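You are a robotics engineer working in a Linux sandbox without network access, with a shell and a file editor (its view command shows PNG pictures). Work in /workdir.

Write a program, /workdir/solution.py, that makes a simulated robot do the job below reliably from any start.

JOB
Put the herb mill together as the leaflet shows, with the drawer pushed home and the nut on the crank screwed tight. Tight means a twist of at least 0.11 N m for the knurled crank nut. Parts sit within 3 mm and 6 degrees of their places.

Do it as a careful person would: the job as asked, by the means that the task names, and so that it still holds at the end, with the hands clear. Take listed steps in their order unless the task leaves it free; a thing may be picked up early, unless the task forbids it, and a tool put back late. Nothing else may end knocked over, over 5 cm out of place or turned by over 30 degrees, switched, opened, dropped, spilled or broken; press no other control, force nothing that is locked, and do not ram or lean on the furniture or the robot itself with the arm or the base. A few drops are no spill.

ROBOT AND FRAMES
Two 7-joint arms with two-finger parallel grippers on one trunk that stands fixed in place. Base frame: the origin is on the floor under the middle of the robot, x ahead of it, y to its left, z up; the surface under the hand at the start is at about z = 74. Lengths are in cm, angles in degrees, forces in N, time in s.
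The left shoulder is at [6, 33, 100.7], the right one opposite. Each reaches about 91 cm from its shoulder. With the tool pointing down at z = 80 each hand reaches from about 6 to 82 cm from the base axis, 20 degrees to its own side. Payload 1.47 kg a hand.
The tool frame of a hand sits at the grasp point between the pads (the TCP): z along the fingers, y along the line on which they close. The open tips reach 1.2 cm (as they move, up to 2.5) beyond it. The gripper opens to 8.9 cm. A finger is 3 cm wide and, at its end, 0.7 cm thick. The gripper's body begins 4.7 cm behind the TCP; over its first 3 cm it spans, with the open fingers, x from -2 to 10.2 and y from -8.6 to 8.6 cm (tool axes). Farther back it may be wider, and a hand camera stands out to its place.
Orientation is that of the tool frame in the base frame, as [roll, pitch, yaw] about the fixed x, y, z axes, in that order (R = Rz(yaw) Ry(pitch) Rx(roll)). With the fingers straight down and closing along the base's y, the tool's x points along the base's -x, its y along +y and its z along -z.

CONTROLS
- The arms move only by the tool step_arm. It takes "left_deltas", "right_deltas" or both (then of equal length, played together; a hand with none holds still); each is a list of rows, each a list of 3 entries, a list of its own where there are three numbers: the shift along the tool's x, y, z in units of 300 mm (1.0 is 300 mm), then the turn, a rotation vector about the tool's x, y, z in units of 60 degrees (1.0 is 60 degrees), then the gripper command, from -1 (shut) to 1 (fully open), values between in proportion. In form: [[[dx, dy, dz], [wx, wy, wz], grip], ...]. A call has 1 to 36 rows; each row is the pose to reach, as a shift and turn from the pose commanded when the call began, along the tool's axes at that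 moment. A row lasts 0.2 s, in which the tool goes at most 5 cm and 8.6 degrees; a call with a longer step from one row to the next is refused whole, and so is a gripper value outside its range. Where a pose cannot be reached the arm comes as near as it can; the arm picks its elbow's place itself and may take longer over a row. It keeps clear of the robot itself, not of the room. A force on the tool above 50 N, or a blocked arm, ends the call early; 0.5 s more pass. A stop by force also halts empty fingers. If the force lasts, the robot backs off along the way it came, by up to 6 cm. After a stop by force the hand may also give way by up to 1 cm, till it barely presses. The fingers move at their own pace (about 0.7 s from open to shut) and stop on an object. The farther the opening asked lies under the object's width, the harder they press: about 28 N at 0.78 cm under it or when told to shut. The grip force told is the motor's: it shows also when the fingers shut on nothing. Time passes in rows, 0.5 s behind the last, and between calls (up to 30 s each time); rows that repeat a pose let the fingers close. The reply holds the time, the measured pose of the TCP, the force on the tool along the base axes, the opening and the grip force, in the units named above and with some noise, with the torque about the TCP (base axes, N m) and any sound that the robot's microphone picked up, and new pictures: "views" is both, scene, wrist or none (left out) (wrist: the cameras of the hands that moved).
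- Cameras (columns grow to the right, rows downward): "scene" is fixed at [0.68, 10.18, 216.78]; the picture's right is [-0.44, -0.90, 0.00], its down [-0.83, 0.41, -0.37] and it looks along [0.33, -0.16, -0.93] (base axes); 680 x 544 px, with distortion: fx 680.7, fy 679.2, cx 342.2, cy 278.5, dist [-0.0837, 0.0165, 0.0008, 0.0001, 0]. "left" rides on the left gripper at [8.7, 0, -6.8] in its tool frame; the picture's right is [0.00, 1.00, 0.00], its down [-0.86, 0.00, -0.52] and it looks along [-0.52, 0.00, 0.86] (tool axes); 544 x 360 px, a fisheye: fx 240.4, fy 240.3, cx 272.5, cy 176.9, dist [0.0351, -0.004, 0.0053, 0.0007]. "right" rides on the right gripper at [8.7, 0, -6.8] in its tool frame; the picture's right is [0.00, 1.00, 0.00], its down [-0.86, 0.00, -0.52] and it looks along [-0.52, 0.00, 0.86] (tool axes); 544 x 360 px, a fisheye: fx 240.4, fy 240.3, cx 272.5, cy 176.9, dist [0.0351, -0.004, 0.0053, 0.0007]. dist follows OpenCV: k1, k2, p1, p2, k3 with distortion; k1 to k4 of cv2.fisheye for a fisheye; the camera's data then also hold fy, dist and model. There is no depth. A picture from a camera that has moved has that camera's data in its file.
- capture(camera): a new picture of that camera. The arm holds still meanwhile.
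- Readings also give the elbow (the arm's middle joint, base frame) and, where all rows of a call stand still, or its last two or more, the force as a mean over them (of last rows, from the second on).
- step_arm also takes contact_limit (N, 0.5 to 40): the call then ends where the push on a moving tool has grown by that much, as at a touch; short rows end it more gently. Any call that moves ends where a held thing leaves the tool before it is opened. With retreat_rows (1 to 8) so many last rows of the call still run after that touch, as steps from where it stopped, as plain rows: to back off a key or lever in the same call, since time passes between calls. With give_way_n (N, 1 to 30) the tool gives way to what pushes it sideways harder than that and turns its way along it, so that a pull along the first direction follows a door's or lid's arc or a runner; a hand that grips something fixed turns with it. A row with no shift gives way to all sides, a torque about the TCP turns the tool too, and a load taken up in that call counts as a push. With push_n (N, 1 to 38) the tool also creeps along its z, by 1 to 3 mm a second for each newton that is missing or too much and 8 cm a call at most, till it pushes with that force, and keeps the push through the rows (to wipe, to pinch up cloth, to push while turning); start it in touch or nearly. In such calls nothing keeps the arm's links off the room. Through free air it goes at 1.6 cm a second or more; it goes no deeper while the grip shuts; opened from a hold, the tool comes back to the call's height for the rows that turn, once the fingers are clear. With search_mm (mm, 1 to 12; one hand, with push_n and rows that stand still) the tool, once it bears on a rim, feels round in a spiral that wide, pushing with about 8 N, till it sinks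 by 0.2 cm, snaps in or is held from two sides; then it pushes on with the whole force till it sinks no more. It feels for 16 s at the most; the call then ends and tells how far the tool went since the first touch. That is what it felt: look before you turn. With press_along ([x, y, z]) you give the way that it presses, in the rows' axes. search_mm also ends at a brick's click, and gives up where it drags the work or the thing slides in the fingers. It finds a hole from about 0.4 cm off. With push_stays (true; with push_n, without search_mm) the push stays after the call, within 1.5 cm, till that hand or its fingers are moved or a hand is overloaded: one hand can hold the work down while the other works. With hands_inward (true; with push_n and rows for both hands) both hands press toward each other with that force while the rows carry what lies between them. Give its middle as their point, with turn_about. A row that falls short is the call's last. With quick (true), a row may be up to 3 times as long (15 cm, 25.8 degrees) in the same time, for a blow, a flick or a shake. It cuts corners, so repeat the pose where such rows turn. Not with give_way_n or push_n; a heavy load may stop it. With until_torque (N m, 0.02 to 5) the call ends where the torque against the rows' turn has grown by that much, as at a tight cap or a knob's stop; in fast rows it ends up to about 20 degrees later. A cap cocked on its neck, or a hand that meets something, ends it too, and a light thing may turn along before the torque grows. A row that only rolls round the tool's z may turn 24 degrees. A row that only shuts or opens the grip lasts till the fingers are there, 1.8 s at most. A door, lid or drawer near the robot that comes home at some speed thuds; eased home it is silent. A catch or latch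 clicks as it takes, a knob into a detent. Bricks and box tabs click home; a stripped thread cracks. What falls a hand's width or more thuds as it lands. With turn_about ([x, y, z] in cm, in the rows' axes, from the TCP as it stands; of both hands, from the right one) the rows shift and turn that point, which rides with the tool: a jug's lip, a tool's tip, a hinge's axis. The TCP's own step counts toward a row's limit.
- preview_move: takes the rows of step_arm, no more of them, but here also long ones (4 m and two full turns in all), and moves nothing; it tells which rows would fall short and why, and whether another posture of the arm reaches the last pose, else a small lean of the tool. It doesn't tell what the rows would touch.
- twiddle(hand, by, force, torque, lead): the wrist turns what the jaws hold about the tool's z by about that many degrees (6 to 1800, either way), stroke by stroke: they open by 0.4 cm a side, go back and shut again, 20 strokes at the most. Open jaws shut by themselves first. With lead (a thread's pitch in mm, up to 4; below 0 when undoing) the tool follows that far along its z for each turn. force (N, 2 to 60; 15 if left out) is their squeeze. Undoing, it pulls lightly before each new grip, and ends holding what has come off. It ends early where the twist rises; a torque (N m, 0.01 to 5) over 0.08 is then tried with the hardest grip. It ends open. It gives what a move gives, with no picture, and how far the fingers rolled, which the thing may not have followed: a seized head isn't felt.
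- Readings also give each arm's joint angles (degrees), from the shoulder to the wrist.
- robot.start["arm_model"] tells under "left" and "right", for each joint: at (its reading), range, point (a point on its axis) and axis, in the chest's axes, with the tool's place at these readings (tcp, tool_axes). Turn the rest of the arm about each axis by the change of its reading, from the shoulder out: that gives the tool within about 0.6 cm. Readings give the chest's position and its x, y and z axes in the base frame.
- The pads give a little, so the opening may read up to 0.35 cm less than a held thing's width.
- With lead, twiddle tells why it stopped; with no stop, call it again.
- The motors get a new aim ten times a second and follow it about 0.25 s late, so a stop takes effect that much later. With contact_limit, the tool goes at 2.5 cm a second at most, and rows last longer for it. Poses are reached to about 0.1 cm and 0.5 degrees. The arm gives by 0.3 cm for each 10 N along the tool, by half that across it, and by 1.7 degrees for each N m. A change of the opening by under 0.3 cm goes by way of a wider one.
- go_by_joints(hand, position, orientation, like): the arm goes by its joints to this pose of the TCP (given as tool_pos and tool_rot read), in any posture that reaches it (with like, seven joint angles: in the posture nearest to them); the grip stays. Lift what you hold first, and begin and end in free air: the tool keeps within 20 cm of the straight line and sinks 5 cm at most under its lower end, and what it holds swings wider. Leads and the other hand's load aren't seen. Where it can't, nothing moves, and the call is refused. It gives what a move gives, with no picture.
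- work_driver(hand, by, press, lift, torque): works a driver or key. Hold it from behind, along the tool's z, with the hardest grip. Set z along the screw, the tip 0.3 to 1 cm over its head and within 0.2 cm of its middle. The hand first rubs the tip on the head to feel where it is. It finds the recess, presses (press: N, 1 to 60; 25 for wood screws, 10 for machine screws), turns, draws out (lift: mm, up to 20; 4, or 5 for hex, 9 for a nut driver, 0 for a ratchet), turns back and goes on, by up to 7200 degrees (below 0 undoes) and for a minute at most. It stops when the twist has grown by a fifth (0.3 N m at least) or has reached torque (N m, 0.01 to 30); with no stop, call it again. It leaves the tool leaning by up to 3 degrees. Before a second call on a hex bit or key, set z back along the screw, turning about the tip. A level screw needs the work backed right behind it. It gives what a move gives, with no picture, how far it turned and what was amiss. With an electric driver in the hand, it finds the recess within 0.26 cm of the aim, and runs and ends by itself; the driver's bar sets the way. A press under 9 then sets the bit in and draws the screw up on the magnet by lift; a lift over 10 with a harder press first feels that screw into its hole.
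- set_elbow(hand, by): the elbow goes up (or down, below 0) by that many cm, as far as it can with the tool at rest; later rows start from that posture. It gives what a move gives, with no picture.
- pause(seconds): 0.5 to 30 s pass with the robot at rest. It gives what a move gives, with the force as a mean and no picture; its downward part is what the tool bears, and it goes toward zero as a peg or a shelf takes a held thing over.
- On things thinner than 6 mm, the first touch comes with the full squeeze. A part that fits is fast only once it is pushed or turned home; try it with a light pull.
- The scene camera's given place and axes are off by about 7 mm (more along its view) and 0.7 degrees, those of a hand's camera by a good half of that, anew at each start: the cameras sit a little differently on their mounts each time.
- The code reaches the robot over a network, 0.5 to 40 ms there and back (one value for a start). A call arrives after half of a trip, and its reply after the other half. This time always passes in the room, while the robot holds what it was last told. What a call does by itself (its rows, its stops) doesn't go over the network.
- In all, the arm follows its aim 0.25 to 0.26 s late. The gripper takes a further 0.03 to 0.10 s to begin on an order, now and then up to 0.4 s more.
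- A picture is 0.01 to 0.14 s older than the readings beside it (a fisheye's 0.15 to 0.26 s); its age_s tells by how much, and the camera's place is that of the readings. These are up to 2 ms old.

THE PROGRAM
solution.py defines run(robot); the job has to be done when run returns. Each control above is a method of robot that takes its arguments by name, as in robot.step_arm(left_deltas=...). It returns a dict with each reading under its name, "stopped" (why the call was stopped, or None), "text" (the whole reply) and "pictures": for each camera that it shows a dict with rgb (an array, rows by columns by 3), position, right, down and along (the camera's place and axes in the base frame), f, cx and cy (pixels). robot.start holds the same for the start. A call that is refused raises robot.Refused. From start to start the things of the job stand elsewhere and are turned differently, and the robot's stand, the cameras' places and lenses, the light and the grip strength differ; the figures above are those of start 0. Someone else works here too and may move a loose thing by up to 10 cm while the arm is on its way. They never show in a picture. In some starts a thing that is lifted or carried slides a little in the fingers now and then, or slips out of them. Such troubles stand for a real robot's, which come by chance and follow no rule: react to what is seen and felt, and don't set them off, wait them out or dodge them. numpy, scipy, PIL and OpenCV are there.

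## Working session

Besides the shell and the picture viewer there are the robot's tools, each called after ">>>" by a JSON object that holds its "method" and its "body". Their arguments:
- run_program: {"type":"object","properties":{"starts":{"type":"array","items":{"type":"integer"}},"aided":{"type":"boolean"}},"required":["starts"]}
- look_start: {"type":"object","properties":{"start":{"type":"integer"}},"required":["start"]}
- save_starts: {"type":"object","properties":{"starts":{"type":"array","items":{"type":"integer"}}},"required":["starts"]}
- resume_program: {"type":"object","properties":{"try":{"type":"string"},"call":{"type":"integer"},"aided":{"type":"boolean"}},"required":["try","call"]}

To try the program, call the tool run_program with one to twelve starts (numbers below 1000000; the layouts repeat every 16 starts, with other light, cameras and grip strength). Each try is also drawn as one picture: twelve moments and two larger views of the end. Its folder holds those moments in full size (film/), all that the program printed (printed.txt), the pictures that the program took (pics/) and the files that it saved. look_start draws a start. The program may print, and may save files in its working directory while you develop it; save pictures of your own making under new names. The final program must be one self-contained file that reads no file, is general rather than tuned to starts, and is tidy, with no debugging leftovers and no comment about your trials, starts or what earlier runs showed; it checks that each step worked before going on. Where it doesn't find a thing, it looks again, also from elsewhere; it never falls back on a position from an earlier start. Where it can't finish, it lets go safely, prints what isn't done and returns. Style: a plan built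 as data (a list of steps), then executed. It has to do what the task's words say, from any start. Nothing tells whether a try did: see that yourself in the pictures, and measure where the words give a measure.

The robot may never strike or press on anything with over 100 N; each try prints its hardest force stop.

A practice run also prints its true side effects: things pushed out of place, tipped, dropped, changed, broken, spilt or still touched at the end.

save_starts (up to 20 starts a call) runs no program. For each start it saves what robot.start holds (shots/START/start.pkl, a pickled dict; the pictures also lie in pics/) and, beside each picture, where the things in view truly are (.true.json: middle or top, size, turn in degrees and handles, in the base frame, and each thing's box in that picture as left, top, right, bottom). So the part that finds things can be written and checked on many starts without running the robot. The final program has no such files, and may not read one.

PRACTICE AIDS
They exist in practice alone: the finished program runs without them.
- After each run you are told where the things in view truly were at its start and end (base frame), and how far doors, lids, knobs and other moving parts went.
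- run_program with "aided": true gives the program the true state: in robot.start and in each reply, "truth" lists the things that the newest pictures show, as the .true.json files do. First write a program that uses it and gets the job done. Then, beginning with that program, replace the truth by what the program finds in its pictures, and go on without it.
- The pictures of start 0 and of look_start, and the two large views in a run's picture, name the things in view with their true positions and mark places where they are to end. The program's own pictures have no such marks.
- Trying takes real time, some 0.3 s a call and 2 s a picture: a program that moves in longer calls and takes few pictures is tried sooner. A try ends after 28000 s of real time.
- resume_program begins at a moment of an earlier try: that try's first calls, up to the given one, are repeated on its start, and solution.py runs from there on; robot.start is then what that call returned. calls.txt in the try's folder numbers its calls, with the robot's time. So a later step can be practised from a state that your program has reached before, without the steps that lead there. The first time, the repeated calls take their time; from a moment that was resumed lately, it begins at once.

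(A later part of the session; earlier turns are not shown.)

View /tmp/a.png

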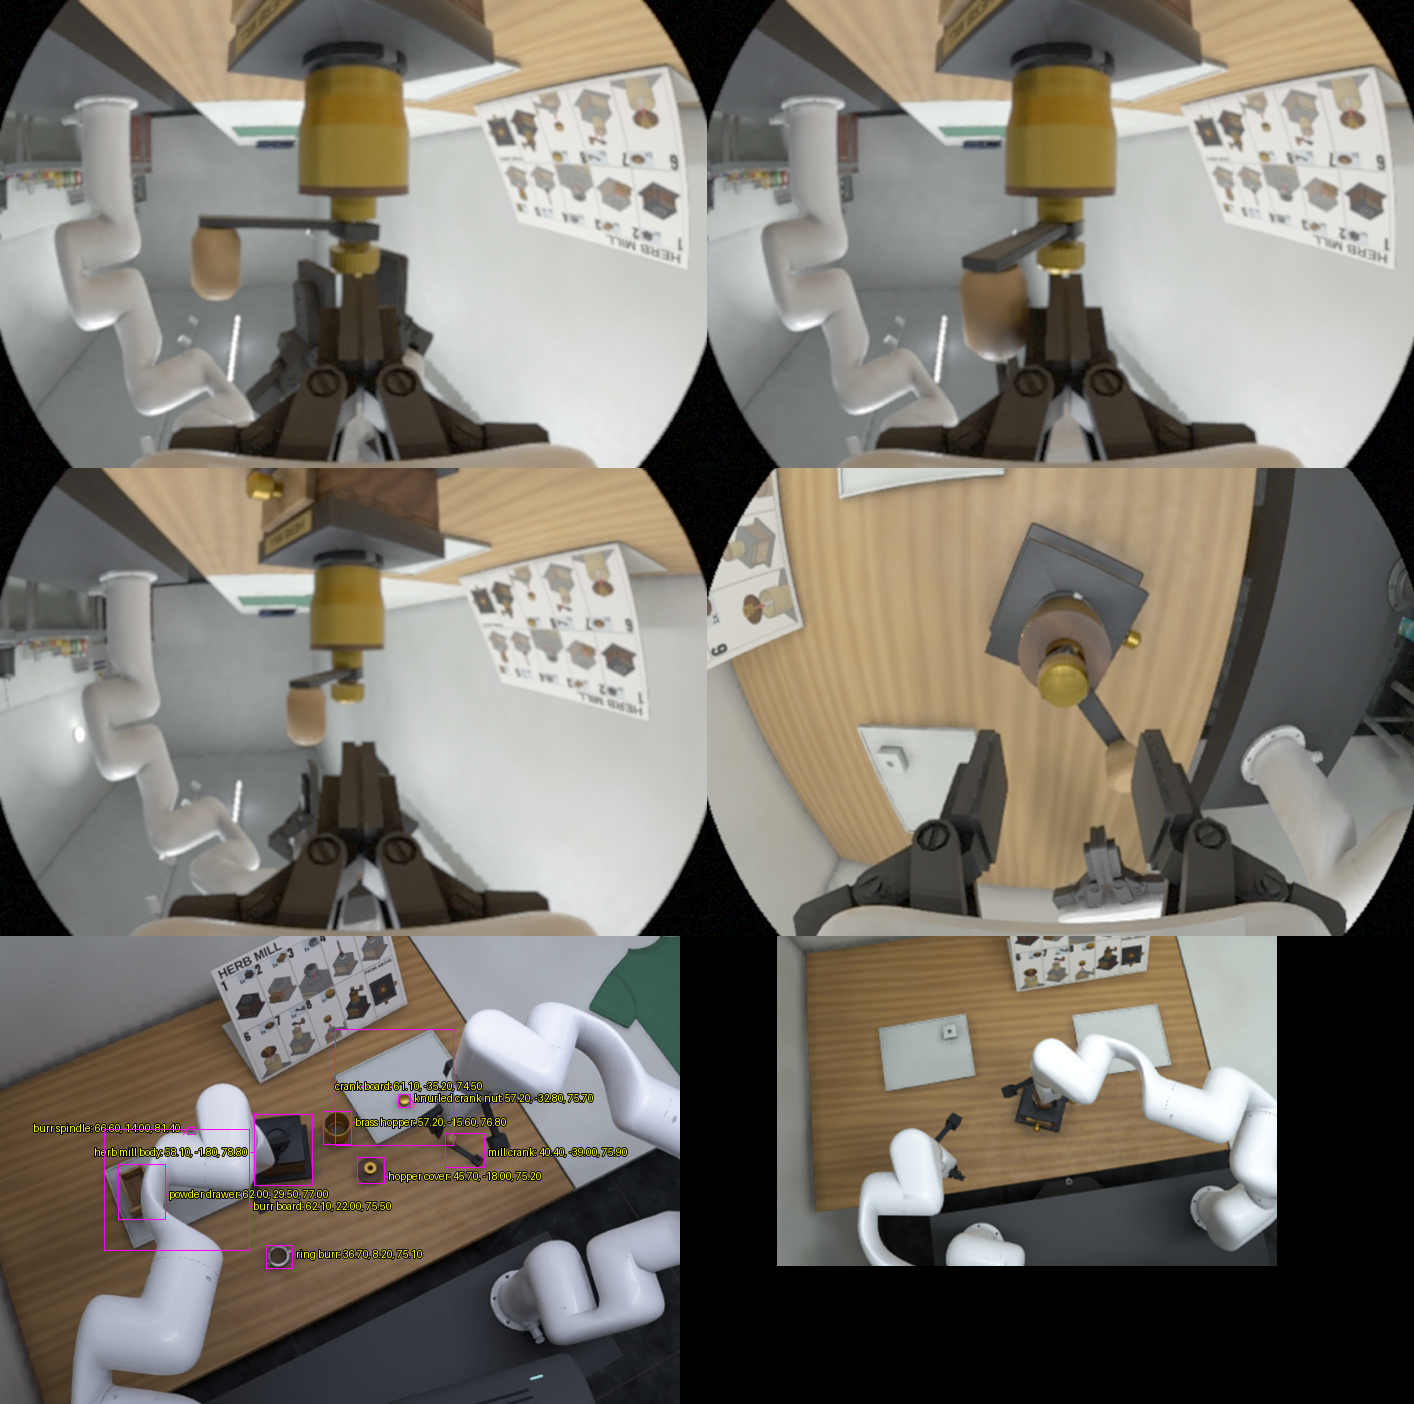

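```bash
cd /workdir && ls -la . dev runs && cat dev/base1.py && cat dev/geo.py
```

```text
.:
total 44
drwxr-xr-x  7 agent agent  4096 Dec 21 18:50 .
drwxr-xr-x 22 root  root   4096 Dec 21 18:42 ..
drwxr-xr-x  2 agent agent  4096 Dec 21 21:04 dev
drwxr-xr-x  2 agent agent  4096 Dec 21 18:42 pics
drwxr-xr-x 28 agent agent  4096 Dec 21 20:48 runs
drwxr-xr-x 21 agent agent  4096 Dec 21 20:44 shots
-rw-r--r--  1 agent agent 13038 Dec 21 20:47 solution.py
drwxr-xr-x  3 agent agent  4096 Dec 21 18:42 start0

dev:
total 132
drwxr-xr-x 2 agent agent 4096 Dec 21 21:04 .
drwxr-xr-x 7 agent agent 4096 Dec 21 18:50 ..
-rw-r--r-- 1 agent agent 2849 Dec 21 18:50 base0.py
-rw-r--r-- 1 agent agent 6016 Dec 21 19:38 base1.py
-rw-r--r-- 1 agent agent  855 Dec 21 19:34 cal.pkl
-rw-r--r-- 1 agent agent 1231 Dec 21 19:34 cal2.pkl
-rw-r--r-- 1 agent agent  437 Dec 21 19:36 cal3.pkl
-rw-r--r-- 1 agent agent 1500 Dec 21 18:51 exp1.py
-rw-r--r-- 1 agent agent 1624 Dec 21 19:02 exp2.py
-rw-r--r-- 1 agent agent 1050 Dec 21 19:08 exp3.py
-rw-r--r-- 1 agent agent 2199 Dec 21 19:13 exp4.py
-rw-r--r-- 1 agent agent 3027 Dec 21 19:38 exp5.py
-rw-r--r-- 1 agent agent 5845 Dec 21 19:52 exp6.py
-rw-r--r-- 1 agent agent 4568 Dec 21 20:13 exp7.py
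-rw-r--r-- 1 agent agent 6996 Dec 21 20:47 exp8.py
-rw-r--r-- 1 agent agent 6784 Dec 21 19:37 fit0.py
-rw-r--r-- 1 agent agent 1619 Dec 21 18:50 geo.py
-rw-r--r-- 1 agent agent  689 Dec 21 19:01 kin.py
-rw-r--r-- 1 agent agent  802 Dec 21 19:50 lay.py
-rw-r--r-- 1 agent agent  192 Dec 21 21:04 lg.sh
-rw-r--r-- 1 agent agent 1063 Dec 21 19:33 m1.py
-rw-r--r-- 1 agent agent 1364 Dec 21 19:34 m2.py
-rw-r--r-- 1 agent agent 1666 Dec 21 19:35 m3.py
-rw-r--r-- 1 agent agent 1932 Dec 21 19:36 m4.py
-rw-r--r-- 1 agent agent  654 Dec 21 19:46 m5.py
-rw-r--r-- 1 agent agent 3059 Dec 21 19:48 m6.py
-rw-r--r-- 1 agent agent 1047 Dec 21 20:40 m7.py
-rw-r--r-- 1 agent agent  480 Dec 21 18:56 mont.py

runs:
total 112
drwxr-xr-x 28 agent agent 4096 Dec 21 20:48 .
drwxr-xr-x  7 agent agent 4096 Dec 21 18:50 ..
drwxr-xr-x  3 agent agent 4096 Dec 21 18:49 002_start2
drwxr-xr-x  4 agent agent 4096 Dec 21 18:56 003_start2
drwxr-xr-x  4 agent agent 4096 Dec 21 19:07 004_start12
drwxr-xr-x  4 agent agent 4096 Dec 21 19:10 005_start12
drwxr-xr-x  4 agent agent 4096 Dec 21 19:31 006_start3
drwxr-xr-x  4 agent agent 4096 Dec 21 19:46 007_start8
drwxr-xr-x  4 agent agent 4096 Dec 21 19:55 008_start1
drwxr-xr-x  4 agent agent 4096 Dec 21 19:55 008_start14
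drwxr-xr-x  4 agent agent 4096 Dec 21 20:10 008_start8
drwxr-xr-x  4 agent agent 4096 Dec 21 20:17 009_start0
drwxr-xr-x  4 agent agent 4096 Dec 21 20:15 009_start1
drwxr-xr-x  4 agent agent 4096 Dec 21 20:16 009_start10
drwxr-xr-x  4 agent agent 4096 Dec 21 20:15 009_start11
drwxr-xr-x  4 agent agent 4096 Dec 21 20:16 009_start13
drwxr-xr-x  4 agent agent 4096 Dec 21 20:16 009_start14
drwxr-xr-x  4 agent agent 4096 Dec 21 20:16 009_start2
drwxr-xr-x  4 agent agent 4096 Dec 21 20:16 009_start4
drwxr-xr-x  4 agent agent 4096 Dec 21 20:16 009_start5
drwxr-xr-x  4 agent agent 4096 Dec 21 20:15 009_start6
drwxr-xr-x  4 agent agent 4096 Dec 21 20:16 009_start7
drwxr-xr-x  4 agent agent 4096 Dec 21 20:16 009_start9
drwxr-xr-x  4 agent agent 4096 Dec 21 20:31 010_start8
drwxr-xr-x  4 agent agent 4096 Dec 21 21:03 012_start24
drwxr-xr-x  4 agent agent 4096 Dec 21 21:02 012_start40
drwxr-xr-x  4 agent agent 4096 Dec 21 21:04 012_start56
drwxr-xr-x  4 agent agent 4096 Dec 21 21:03 012_start8
import numpy as np, cv2, pickle
from scipy.spatial.transform import Rotation as Rot
np.set_printoptions(precision=2,suppress=True,linewidth=170)
def rpy(r): return Rot.from_euler('xyz', r, degrees=True).as_matrix()
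def Rz(a): return Rot.from_euler('z', a, degrees=True).as_matrix()
def Ry(a): return Rot.from_euler('y', a, degrees=True).as_matrix()
def Rx(a): return Rot.from_euler('x', a, degrees=True).as_matrix()
def wrap(a,m=360): return (a+m/2)%m-m/2
def uv(a): return np.array([np.cos(np.radians(a)),np.sin(np.radians(a)),0])
FLIP=np.diag([1.,-1,-1]); Z=np.array([0,0,1.])
def down(yaw,tilt=0): return Rz(yaw)@Ry(-tilt)@FLIP
SH={'left':np.array([6,33.]),'right':np.array([6,-33.])}
def azim(h,p): return np.degrees(np.arctan2(p[1]-SH[h][1],p[0]-SH[h][0]))
def split(R):
    z=R[:,2]; ax=np.cross(-Z,z); s=np.linalg.norm(ax); sw=ax/max(s,1e-9)*np.arctan2(s,-z[2])
    Q=Rot.from_rotvec(-sw).as_matrix()@R
    return sw,np.degrees(np.arctan2(Q[1,0],Q[0,0]))
def join(sw,tw): return Rot.from_rotvec(sw).as_matrix()@Rz(tw)@FLIP
CAMP=np.array([8.7,0,-6.8]); CAMA=np.array([-0.5166,0,0.8562])
def G(w): return float(np.clip(w/8.9*2-1,-1,1))
import time
class Timed:
    def __init__(s,r): s.r=r; s.Refused=r.Refused; s.t=r.start['time']
    def __getattr__(s,n):
        def f(**k):
            t=time.time(); rep=getattr(s.r,n)(**k); t2=rep.get('time',s.t)
            with open('times.txt','a') as o: o.write(f"{n} real {time.time()-t:.2f} sim {t2-s.t:.2f} {[x for x in k if 'deltas' not in x]}\n")
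            s.t=t2; return rep
        return f
class Bot:
    def __init__(s,robot):
        s.r=Timed(robot); s.last=robot.start; s.shots=[]
        s.grip={h:(G(s.last[h+'_grip_width']) if s.last[h+'_gripper_force']<5 else -1.) for h in SH}
        s.truth={}
        s.note(robot.start)
        s.cmd={h:s.pose(h) for h in ('left','right')}
    def note(s,rep):
        if 'left_tool_pos' in rep: s.last=rep
        for x in rep.get('truth') or []: s.truth[x['name']]=x
        return rep
    def pose(s,h): return np.array(s.last[h+'_tool_pos']),rpy(s.last[h+'_tool_rot'])
    def twist_now(s,h):
        j7=s.last[h+'_joint angles'][6]; p,R=s.cmd[h]; g=azim(h,p)+(-j7 if h=='right' else j7)*SIGN
        return g+wrap(split(R)[1]-g)
    def rows(s,h,way,step=4.5,turn=8.0):
        p,R=s.cmd[h]; out=[]; sw=split(R)[0]; tw=s.twist_now(h)
        for q,Q,g in way:
            sw2,tw2=split(Q); a=azim(h,q); near=tw+wrap(tw2-tw); tw2=near if abs(near-a)<170 else a+wrap(tw2-a)
            ang=np.degrees(np.linalg.norm(sw2-sw)); ang=np.hypot(ang,abs(tw2-tw)+0.3*ang)
            n=max(1,int(np.ceil(max(np.linalg.norm(q-p)/step,ang/turn))))
            for i in range(1,n+1):
                t=i/n; out.append((p+(q-p)*t,join(sw+(sw2-sw)*t,tw+(tw2-tw)*t),g))
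            p,sw,tw=q,sw2,tw2
        return out
    def play(s,h,pts,**kw):
        for k in range(0,len(pts),36):
            p0,R0=s.cmd[h]
            rows=[[list(map(float,R0.T@(p-p0)/30)),list(map(float,np.degrees(Rot.from_matrix(R0.T@R).as_rotvec())/60)),float(g)] for p,R,g in pts[k:k+36]]
            rep=s.note(s.r.step_arm(**{h+'_deltas':rows},**kw))
            p,R,g=pts[k:k+36][-1]; s.grip[h]=g
            mp,mR=s.pose(h)
            if rep['stopped'] or 'out of reach' in rep['text'] or 'push_n' in kw or 'give_way_n' in kw:
                s.cmd[h]=(mp,mR)
                if 'out of reach' in rep['text']: print('   !!',s.extra(rep))
                if rep['stopped']: break
            else: s.cmd[h]=(p,R)
        return rep
    def extra(s,rep): return [l for l in rep['text'].split('\n') if not l.startswith(('left_','right_','chest','time','pictures')) and 'joints allow' not in l and 'so far' not in l]
    def move(s,h,p=None,R=None,w=None,step=4.5,turn=8.0,hold=0,**kw):
        p=s.cmd[h][0] if p is None else np.array(p,float); R=s.cmd[h][1] if R is None else R; g=s.grip[h] if w is None else G(w)
        pts=s.rows(h,[(p,R,g)],step,turn); pts+=[pts[-1]]*hold
        return s.play(h,pts,**kw)
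    def by(s,h,d,**kw): return s.move(h,s.cmd[h][0]+d,**kw)
    def travel(s,h,p,R,w=None,zs=98,hold=1):
        c,C=s.cmd[h]; p=np.array(p,float); g=s.grip[h] if w is None else G(w)
        way=[(np.array([c[0],c[1],max(c[2],zs)]),C,s.grip[h]),(np.array([p[0],p[1],max(p[2],zs)]),R,g),(p,R,g)]
        pts=s.rows(h,way); return s.play(h,pts+[pts[-1]]*hold)
    def settle(s,h,p=None,R=None):
        p=s.cmd[h][0] if p is None else np.array(p,float); R=s.cmd[h][1] if R is None else R
        for i in range(3):
            mp,mR=s.pose(h)
            if np.linalg.norm(mp-p)<0.03 and np.degrees(Rot.from_matrix(mR.T@R).magnitude())<0.25: break
            if i: s.cmd[h]=(mp,mR)
            s.move(h,p,R,hold=2)
    def say(s,h,tag=''):
        L=s.last; p,R=s.pose(h)
        print(f"{tag}: t={L['time']} p={p} e={p-s.cmd[h][0]} rot={L[h+'_tool_rot']} F={L[h+'_ft_force']} T={L[h+'_ft_torque']} w={L[h+'_grip_width']} gf={L[h+'_gripper_force']}",[x.split('; the commanded')[0] for x in s.extra(L)])
    def shot(s,cam,tag=''):
        rep=s.r.capture(camera=cam); s.note(rep)
        pic=dict(rep['pictures'][cam]); pic['tag']=tag; pic['cam']=cam
        if cam!='scene': pic['tool']=s.pose(cam); pic['width']=s.last[cam+'_grip_width']
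        pic['truth']=dict(s.truth)
        s.shots.append(pic); return pic
    def aim(s,h,target,dist,yaw,tilt=0):
        R=down(yaw,tilt); cam=np.array(target)-dist*(R@CAMA)
        return cam-R@CAMP,R
    def tr(s,*names):
        for n in names:
            t=s.truth[n]; print('   truth',n,t['centre'],t['yaw'],t['tilt'],t['foot_top_z'])
    def save(s,name='shots.pkl'): pickle.dump(s.shots,open(name,'wb'))
SIGN=1
def tip(w): return float(np.interp(w,[0.35,1.46,3,4.5,6,7.46,8.89],[2.48,2.54,2.5,2.35,2.1,1.74,1.24]))
import builtins
def print(*a):
    with open('log.txt','a') as f: builtins.print(*a,file=f)
BODY,DRAWER,RING,SPINDLE,HOPPER,COVER,CRANK,NUT='herb mill body','powder drawer','ring burr','burr spindle','brass hopper','hopper cover','mill crank','knurled crank nut'
import numpy as np, cv2
def axes(c): return np.array([c['right'],c['down'],c['along']],float)
def project(c,P):
    Q=(np.asarray(P,float)-c['position'])@axes(c).T
    d=c['dist']
    if c['model']=='fisheye':
        r=np.hypot(Q[...,0],Q[...,1]); th=np.arctan2(r,Q[...,2]); t2=th*th
        k=th*(1+t2*(d[0]+t2*(d[1]+t2*(d[2]+t2*d[3]))))/np.maximum(r,1e-9)
        x,y=Q[...,0]*k,Q[...,1]*k
    else:
        a,b=Q[...,0]/Q[...,2],Q[...,1]/Q[...,2]; r2=a*a+b*b
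        k=1+r2*(d[0]+r2*(d[1]+r2*d[4]))
        x=a*k+2*d[2]*a*b+d[3]*(r2+2*a*a); y=b*k+d[2]*(r2+2*b*b)+2*d[3]*a*b
    return np.stack([c['f']*x+c['cx'],c['fy']*y+c['cy']],-1)
def rays(c,uv):
    uv=np.asarray(uv,float); x=(uv[...,0]-c['cx'])/c['f']; y=(uv[...,1]-c['cy'])/c['fy']; d=c['dist']
    if c['model']=='fisheye':
        rd=np.hypot(x,y); th=rd.copy()
        for _ in range(8):
            t2=th*th; th=rd/(1+t2*(d[0]+t2*(d[1]+t2*(d[2]+t2*d[3]))))
        k=np.sin(th)/np.maximum(rd,1e-9); v=np.stack([x*k,y*k,np.cos(th)],-1)
    else:
        a,b=x.copy(),y.copy()
        for _ in range(8):
            r2=a*a+b*b; k=1+r2*(d[0]+r2*(d[1]+r2*d[4]))
            a,b=(x-2*d[2]*a*b-d[3]*(r2+2*a*a))/k,(y-d[2]*(r2+2*b*b)-2*d[3]*a*b)/k
        v=np.stack([a,b,np.ones_like(a)],-1); v/=np.linalg.norm(v,axis=-1,keepdims=True)
    return v@axes(c)
def onplane(c,uv,z):
    v=rays(c,uv); return c['position']+v*((z-c['position'][2])/v[...,2])[...,None]
def tri(obs):
    A=np.zeros((3,3)); b=np.zeros(3)
    for c,uv in obs:
        v=rays(c,np.array([uv],float))[0]; M=np.eye(3)-np.outer(v,v); A+=M; b+=M@c['position']
    return np.linalg.solve(A,b)
```

```bash
cd /workdir && cat dev/fit0.py && cat dev/exp8.py
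```

```text
import numpy as np, cv2, pickle
from scipy.spatial.transform import Rotation as Rot
from scipy.optimize import least_squares
import geo
np.set_printoptions(precision=3,suppress=True,linewidth=170)
def Rz(a): return Rot.from_euler('z', a, degrees=True).as_matrix()
NOM=np.array([[0,1,0],[-0.8558,0,-0.5173],[-0.5173,0,0.8558]]); NOMP=np.array([8.68,0,-6.76])
def cam(c,m,usetool=False):
    A=geo.axes(c); p=np.array(c['position'])
    if usetool: t,R=c['tool']; A=NOM@R.T; p=t+R@NOMP
    A2=Rot.from_rotvec(np.radians(m[3:])).as_matrix()@A
    d=dict(c); d['position']=p+A.T@m[:3]; d['right'],d['down'],d['along']=A2
    return d
class Lathe:
    def __init__(s,outer,inner=(),at=(0,0,0),R=np.eye(3),gap=0):
        s.o=np.array(outer,float); s.i=np.array(inner,float).reshape(-1,2); s.at=np.array(at,float); s.R=R; s.gap=gap
    def inside(s,P,m=0.03):
        Q=(P-s.at)@s.R; r=np.hypot(Q[...,0],Q[...,1]); z=Q[...,2]
        k=(z>s.o[0,1]+m)&(z<s.o[-1,1]-m)&(r<np.interp(z,s.o[:,1],s.o[:,0])-m)
        if len(s.i): k&=r>np.interp(z,s.i[:,1],s.i[:,0],0-1,0-1)+m
        if s.gap: k&=np.abs(Q[...,1])>s.gap+m
        return k
    def edges(s,eye,n=None):
        P=[];T=[]
        for r,z in np.vstack([s.o,s.i]):
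            a=(np.arange(40)+.5)/40*2*np.pi; 
            if s.gap: a=a[np.abs(np.sin(a))>0.2]
            P.append(np.c_[r*np.cos(a),r*np.sin(a),a*0+z]); T.append(np.c_[-np.sin(a),np.cos(a),a*0])
        e=(eye-s.at)@s.R
        for (r0,z0),(r1,z1) in zip(s.o[:-1],s.o[1:]):
            k=(r1-r0)/(z1-z0+1e-9); c=np.clip((r0+k*(e[2]-z0))/np.hypot(e[0],e[1]),-1,1); t=(np.arange(10)+.5)[:,None]/10
            for sg in (1,-1):
                a=np.arctan2(e[1],e[0])+sg*np.arccos(c); A=np.array([r0*np.cos(a),r0*np.sin(a),z0]); B=np.array([r1*np.cos(a),r1*np.sin(a),z1])
                P.append(A+t*(B-A)); T.append(np.tile((B-A)/np.linalg.norm(B-A)*(abs(c)<1)*(z1-z0>0.25),(10,1)))
        return np.vstack(P)@s.R.T+s.at,np.vstack(T)@s.R.T
class Box:
    def __init__(s,x,y,z,n=12):
        f=lambda v:(-v,v) if np.isscalar(v) else v
        s.lo,s.hi=np.array([f(x),f(y),f(z)],float).T; s.n=n
    def inside(s,P,m=0.03): return np.all((P>s.lo+m)&(P<s.hi-m),-1)
    def edges(s,eye):
        P=[];T=[]
        for a in range(3):
            n=s.n if a<2 else 6
            t=(np.arange(n)+.5)/n
            for u in (s.lo,s.hi):
                for v in (s.lo,s.hi):
                    p=np.zeros((n,3)); p[:,a]=s.lo[a]+t*(s.hi-s.lo)[a]; p[:,(a+1)%3]=u[(a+1)%3]; p[:,(a+2)%3]=v[(a+2)%3]
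                    P.append(p); T.append(np.tile(np.eye(3)[a],(n,1)))
        return np.vstack(P),np.vstack(T)
def edges(model,eye):
    E=[s.edges(eye) for s in model]; return np.vstack([e[0] for e in E]),np.vstack([e[1] for e in E])
STEPS=np.r_[0.12:6:0.12,6:16:0.4]
def visible(model,P,eye):
    d=eye-P; d/=np.linalg.norm(d,axis=1,keepdims=True); Q=P[:,None]+d[:,None]*STEPS[:,None]
    hid=np.zeros(len(P),bool)
    for s in model: hid|=s.inside(Q).any(1)
    return ~hid
def tip(w): return float(np.interp(w,[0.35,1.46,3,4.5,6,7.46,8.89],[2.48,2.54,2.5,2.35,2.1,1.74,1.24]))
def fingers(w): return [Box(1.7,tuple(sorted((s*(w/2-0.1),s*(w/2+1.3)))),(-6,tip(w)+0.15)) for s in (1,-1)]
def sample(c,model,p,R):
    eye=(c['position']-p)@R; P,T=edges(model,eye); ok=visible(model,P,eye)&(np.linalg.norm(T,axis=1)>0.5)
    W=P@R.T+p
    if 'tool' in c:
        tp,tR=c['tool']; ok&=visible(fingers(c['width']),(W-tp)@tR,(c['position']-tp)@tR)
    u=geo.project(c,W); t=geo.project(c,W+0.01*T@R.T)-u; L=np.linalg.norm(t,axis=1)+1e-9
    ok&=(u[:,0]>8)&(u[:,0]<c['rgb'].shape[1]-8)&(u[:,1]>8)&(u[:,1]<c['rgb'].shape[0]-(40 if 'tool' in c else 8))&(L>0.02)
    t/=L[:,None]
    return np.where(ok)[0],u[ok],np.c_[-t[:,1],t[:,0]][ok]
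def search(c,u,n,L):
    if 'f32' not in c: c['f32']=cv2.GaussianBlur(c['rgb'].astype(np.float32),(0,0),0.6)
    s=np.arange(-L-1,L+1.01,0.5); t=np.c_[n[:,1],-n[:,0]]; pr=0
    for k in (-1,0,1):
        q=(u[:,None]+n[:,None]*s[:,None]+k*t[:,None]).astype(np.float32); pr=pr+cv2.remap(c['f32'],q[...,0],q[...,1],cv2.INTER_CUBIC)/3
    d=np.linalg.norm(pr[:,2:]-pr[:,:-2],axis=2); s=s[1:-1]
    g=d/(pr.mean((1,2))[:,None]+25)
    pk=(d[:,1:-1]>=d[:,2:])&(d[:,1:-1]>d[:,:-2])
    sc=np.minimum(g[:,1:-1],0.25)**0.7*np.exp(-0.5*(s[1:-1]/(0.6*L))**2)*pk
    i=sc.argmax(1)+1; r=np.arange(len(u)); a,b,cc=d[r,i-1],d[r,i],d[r,i+1]
    off=s[i]+0.25*(a-cc)/np.minimum(a-2*b+cc,-1e-6)
    w=np.clip((g[r,i]-0.04)/0.12,0,1)*(sc.max(1)>0)
    return np.where(w>0,off,0),w
def fit(shots,build,x0,Ls=(8,5,3,2,2),prior=None,verbose=True):
    """build(x,shot)->(camera,model,p,R)"""
    x=np.array(x0,float); x0=x.copy()
    for L in Ls:
        M=[]
        for s in shots:
            c,model,p,R=build(x,s); i,u,n=sample(c,model,p,R)
            if not len(i): continue
            off,w=search(c,u,n,L); k=w>0; M.append((s,i[k],(u+n*off[:,None])[k],n[k],w[k]))
        def res(x):
            out=[]
            for s,i,tg,n,w in M:
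                c,model,p,R=build(x,s); P=edges(model,(c['position']-p)@R)[0][i]
                out.append(((geo.project(c,P@R.T+p)-tg)*n).sum(1)*w)
            return np.concatenate(out)
        for _ in range(2):
            r=res(x); J=np.array([(res(x+1e-3*e)-r)/1e-3 for e in np.eye(len(x))]).T; dx=np.zeros(len(x))
            for _ in range(6):
                W=1/(1+((r+J@dx)/(0.2*L))**2); lam=np.ones(len(x))*0.5 if prior is None else 0.3/np.array(prior)**2
                H=J.T@(J*W[:,None])+np.diag(lam); dx=np.linalg.solve(H,-J.T@(W*r)-lam*(x-x0))
            x=x+dx
    r=res(x)
    if verbose: print('n',len(r),'median|r|',np.median(np.abs(r)).round(3),'rms',np.sqrt(np.mean(np.minimum(r*r,1))).round(3))
    return x
def overlay(c,model,p,R,size=400,draw=True,gamma=0.7):
    i,u,n=sample(c,model,p,R)
    if not len(i): return cv2.resize(c['rgb'],(size,size))
    lo,hi=u.min(0),u.max(0); ctr=np.round((lo+hi)/2); r=int((hi-lo).max()/2+8); k=size/(2*r+1)
    im=cv2.resize(cv2.getRectSubPix(c['rgb'],(2*r+1,2*r+1),tuple(map(float,ctr))),(size,size),interpolation=cv2.INTER_CUBIC)
    im=(255*(im/255.)**gamma).astype(np.uint8)
    if draw:
        for q in (u-ctr+r+0.5)*k-0.5: cv2.circle(im,(int(round(q[0]*8)),int(round(q[1]*8))),8,(0,255,0),-1,cv2.LINE_AA,3)
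    return im
def rectify(c,o,ex,ey,xr,yr,res=0.025,gamma=0.7):
    X,Y=np.meshgrid(np.arange(xr[0],xr[1],res),np.arange(yr[1],yr[0],-res))
    u=geo.project(c,o+X[...,None]*ex+Y[...,None]*ey).astype(np.float32)
    im=(255*(cv2.remap(c['rgb'],u[...,0],u[...,1],cv2.INTER_CUBIC)/255.)**gamma).astype(np.uint8)
    for x in range(int(np.ceil(xr[0])),int(xr[1])+1):
        for y in range(int(np.ceil(yr[0])),int(yr[1])+1): cv2.circle(im,(int(round((x-xr[0])/res)),int(round((yr[1]-y)/res))),2 if x and y else 3,(0,255,0),-1)
    return im
def run(robot):
    b=Bot(robot); T=b.truth; print('wall',time.strftime('%H:%M:%S'))
    V=VAR[min(VAR,key=lambda k:abs(k+.4-robot.start['left_tool_pos'][0]))]; print('variant',V)
    PARK={'left':([28,38,104],down(-40)),'right':([28,-38,104],down(40))}
    for h in SH: b.move(h,*PARK[h])
    b.shot('scene','parked')
    C=np.array(T[BODY]['centre']); C[2]=74; Y=T[BODY]['yaw']; RB=Rz(Y)
    def foot(n): t=T[n]; return np.array([*t['centre'][:2],t['foot_top_z'][0]]),Rz(t['yaw'])
    def pick(h,n,local,dyaw,w,tilt=0,zs=92,fixed=None):
        for k in range(3):
            o,R=foot(n); yaw=T[n]['yaw']+dyaw if fixed is None else fixed; Q=down(yaw,tilt); p=o+R@np.array(local)-Q[:,2]*tip(w-2.5)
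            b.travel(h,p+[0,0,5],Q,w=w,zs=zs if k==0 else 0); b.shot(h,n+' hover')
            if np.linalg.norm(foot(n)[0]-o)<.3: break
        b.move(h,p+[0,0,.4],step=1.5,hold=1); b.move(h,p)
        b.move(h,w=0); b.say(h,'shut '+n); mp,mR=b.pose(h); b.shot(h,n+' gripped')
        v=mR.T@(o-mp); v[1]=-(mR.T@R@np.array(local))[1]
        return -R.T@mR@v,R.T@mR
    def check(h,n): b.shot(h,n+' placed'); b.tr(n,BODY); b.save()
    def fine(h,p,Q,lever,ax=Z):
        for i in range(6):
            b.move(h,p,Q); mp,mR=b.pose(h); e=mp+mR@lever-p-Q@lever; e-=ax*(e@ax)
            if np.linalg.norm(e)<.05: break
            b.cmd[h]=(b.cmd[h][0]+e*.5,b.cmd[h][1])
        print('   fine',i,e)
    def put(h,n,g,o,R,up,zs,tol=.3,way=False):
        p=o+R@g[0]; Q=R@g[1]; lever=Q.T@(o-p)
        b.travel(h,p+[0,0,up+1.5],Q,zs=zs); b.shot(h,n+' over'); b.tr(n)
        z=up
        for d in [(0,0),(0,0),(.1,0),(-.1,0),(0,.1),(0,-.1),(.15,.15),(-.15,-.15),(.15,-.15),(-.15,.15)]:
            q=p+[d[0],d[1],0]; fine(h,q+[0,0,z],Q,lever)
            b.move(h,q-[0,0,.6],step=0.25,contact_limit=3,**({'give_way_n':1} if way else {})); e=b.pose(h)[0]-p; b.say(h,'down'); print('   left to go',e)
            if e[2]<tol: break
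            z=e[2]+.3; b.by(h,[0,0,.4])
        b.shot(h,n+' down'); b.tr(n)
        return e[2]<tol
    def free(h,n,w,up): b.move(h,w=w); b.by(h,[0,0,up]); check(h,n)
    h='left'
    g=pick(h,DRAWER,[0,-1.2,1.5],-90,8)
    Q=RB@down(-90); at=lambda x,y,z:C+RB@(np.array([x,y-5.2-6.1,2.26+z])+[0,g[0][1],g[0][2]])
    b.travel(h,at(0,-1.5,0),Q,zs=91); b.shot(h,'drawer before'); b.tr(DRAWER)
    for d in ((0,0),(-.1,0),(.1,0),(0,.1),(0,-.1),(-.1,-.1),(.1,-.1),(0,.2),(0,-.2)):
        fine(h,at(d[0],-.3,d[1]),Q,np.array([-7.3,0,2]),RB[:,1])
        b.move(h,at(d[0],.9,d[1]),step=0.3,contact_limit=4); e=RB.T@(b.pose(h)[0]-at(0,0,0)); print('   at',d,e)
        if e[1]>.4: break
    if e[1]>.4:
        for i in range(3):
            kw=[dict(give_way_n=1.5,contact_limit=10),dict(give_way_n=1.5),dict(give_way_n=3,contact_limit=12),dict(contact_limit=12)][V]
            b.by(h,RB@[0,5.1-e[1],0],step=.3,**kw); b.say(h,'deep'); e=RB.T@(b.pose(h)[0]-at(0,0,0)); print('   at',e)
            if e[1]>4.6: break
        b.shot(h,'drawer deep'); b.tr(DRAWER,BODY)
        b.move(h,w=7); b.by(h,[0,0,5]); b.shot(h,'drawer free'); b.tr(DRAWER)
        y=-17.4+e[1]
        if V%2: p=C+RB@[0,y-2.2,3.4+2.5]; b.move(h,p+[0,0,5],w=0); b.move(h,p,step=1.5); goal=-8.3-1.47
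        else: p=C+RB@[0,y-.4,3.4+2.5]; b.move(h,p+[0,0,5],w=3.5); b.move(h,p,step=1.5); b.move(h,w=0); b.say(h,'knob'); goal=-8.3-.4
        for i in range(2):
            b.move(h,C+RB@[0,goal+.8,5.9],step=0.3,contact_limit=8,**({'give_way_n':1.5} if V<2 else {})); b.say(h,'home'); print(RB.T@(b.pose(h)[0]-C),goal)
        b.shot(h,'home'); b.tr(DRAWER)
        if V%2: b.by(h,RB@[0,-1,0])
        else: b.move(h,w=3.5)
        b.by(h,[0,0,10]); check(h,DRAWER)
    else:
        b.move(h,at(0,-6,0)); b.by(h,[0,0,-2.2]); b.move(h,w=8); b.by(h,[0,0,10])
    g=pick(h,RING,[0,0,0.9],0,7)
    put(h,RING,g,C+[0,0,9],Rz(Y+180*(abs(wrap(Y-azim(h,C)))>90)),1.,93,.2,V==1); free(h,RING,6,4)
    g=pick(h,SPINDLE,[0,0,8.5],90,4,zs=96)
    put(h,SPINDLE,g,C+[0,0,7],Rz(Y),2.6,101,way=V==1); free(h,SPINDLE,3.5,6)
    g=pick(h,HOPPER,[0,0,3.2],0,8.4,zs=101,fixed=-25)
    put(h,HOPPER,g,C+[0,0,10.2],Rz(T[HOPPER]['yaw']),1.3,102,way=V==1); free(h,HOPPER,7.5,8)
    b.travel(h,*PARK[h],zs=102); h='right'
    g=pick(h,COVER,[0,0,1.3],0,5,fixed=20)
    put(h,COVER,g,C+[0,0,15.2],Rz(T[COVER]['yaw']),3.9,100,way=V==1); free(h,COVER,4,8)
    g=pick(h,CRANK,[-3.7,0,0.15],180,4.7,zs=102)
    o=np.array([*T[SPINDLE]['centre'][:2],74+17.75]); R=Rz(Y+wrap(T[SPINDLE]['yaw']-Y,90)); print('spindle',o,T[SPINDLE]['yaw'],Y)
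    if not put(h,CRANK,g,o+R@[3.7,0,0],R,2.4,100,way=V==1): return
    if V==2: b.move(h,push_n=15,hold=8); b.say(h,'push crank')
    free(h,CRANK,3.5,6)
    g=pick(h,NUT,[0,0,0.55],0,5,tilt=15,zs=102,fixed=azim(h,T[NUT]['centre']))
    b.travel(h,np.array([40,-14,74.2])+Rz(T[NUT]['yaw'])@g[0],b.cmd[h][1],zs=82); b.by(h,[0,0,-.5],step=.2,contact_limit=3); b.move(h,w=5); b.by(h,[0,0,5]); b.shot(h,'staged'); b.tr(NUT)
    g=pick(h,NUT,[0,0,0.6],0,5,zs=0,fixed=100)
    o=np.array([*T[SPINDLE]['centre'][:2],74+18.6]); p=o+Rz(T[NUT]['yaw'])@g[0]+[.2*(V==3),0,0]; Q=b.cmd[h][1]
    b.travel(h,p+[0,0,2.5],Q,zs=101); fine(h,p+[0,0,1.7],Q,np.array([0,0,2.5])); b.shot(h,'nut over'); b.tr(NUT,SPINDLE)
    b.move(h,p,step=.2,contact_limit=3); b.say(h,'down'); print('left',b.pose(h)[0]-p); b.shot(h,'nut down'); b.tr(NUT,CRANK,SPINDLE); b.save()
    def block():
        R=down(105,-70); p=C+uv(105)*5.5+[0,0,19.6]-R[:,2]*2.5
        b.move('left',p+uv(105)*12+[0,0,2],R,w=0); b.say('left','block near'); b.move('left',p,step=1,contact_limit=4); b.say('left','block'); print(b.last['left_joint angles'],b.last['left_elbow']); b.shot('left','block')
    def state(tag): b.say(h,tag); print('   left F',b.last['left_ft_force'],'j7',b.last['right_joint angles'][6]); b.shot(h,tag); b.tr(NUT,CRANK)
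    if V in(1,2,3): block()
    if V!=1:
        for i in range(2): b.move(h,R=Rz(-85)@b.cmd[h][1],push_n=3); state('roll')
        c=b.cmd[h][0]; b.by(h,[0,0,.4],step=.1,contact_limit=2); state('pull'); b.move(h,c)
    if V==2:
        for i in range(25):
            b.move(h,w=3.7); b.move(h,R=down(15),turn=23); b.move(h,R=down(100),turn=23); b.move(h,w=0)
            for a in (15,-70):
                rep=b.move(h,b.cmd[h][0]-[0,0,.025],down(a),turn=23,until_torque=.1)
                if rep['stopped']: break
            b.say(h,'stroke')
            if i%3==0 or rep['stopped']: state('stroke')
            if rep['stopped']: break
    for i in range(5):
        rep=b.note(b.r.twiddle(hand=h,by=720 if i==0 else 1800,force=15,torque=0.15,lead=1.0 if V==3 else 1.25)); state('twiddle')
        if 'nothing' in rep['text'] or 'twist' in str(rep['stopped']) or (V==0 and i==1): 
            if V==0 and i==1: block(); continue
            break
    b.cmd[h]=b.pose(h); b.move(h,w=5); b.by(h,[0,0,6]); b.shot('left','side'); b.by('left',uv(105)*8); b.shot('left','side'); b.shot(h,'end'); b.tr(NUT,CRANK,SPINDLE,COVER,HOPPER,RING,DRAWER)
    b.save(); print('wall',time.strftime('%H:%M:%S'))
```

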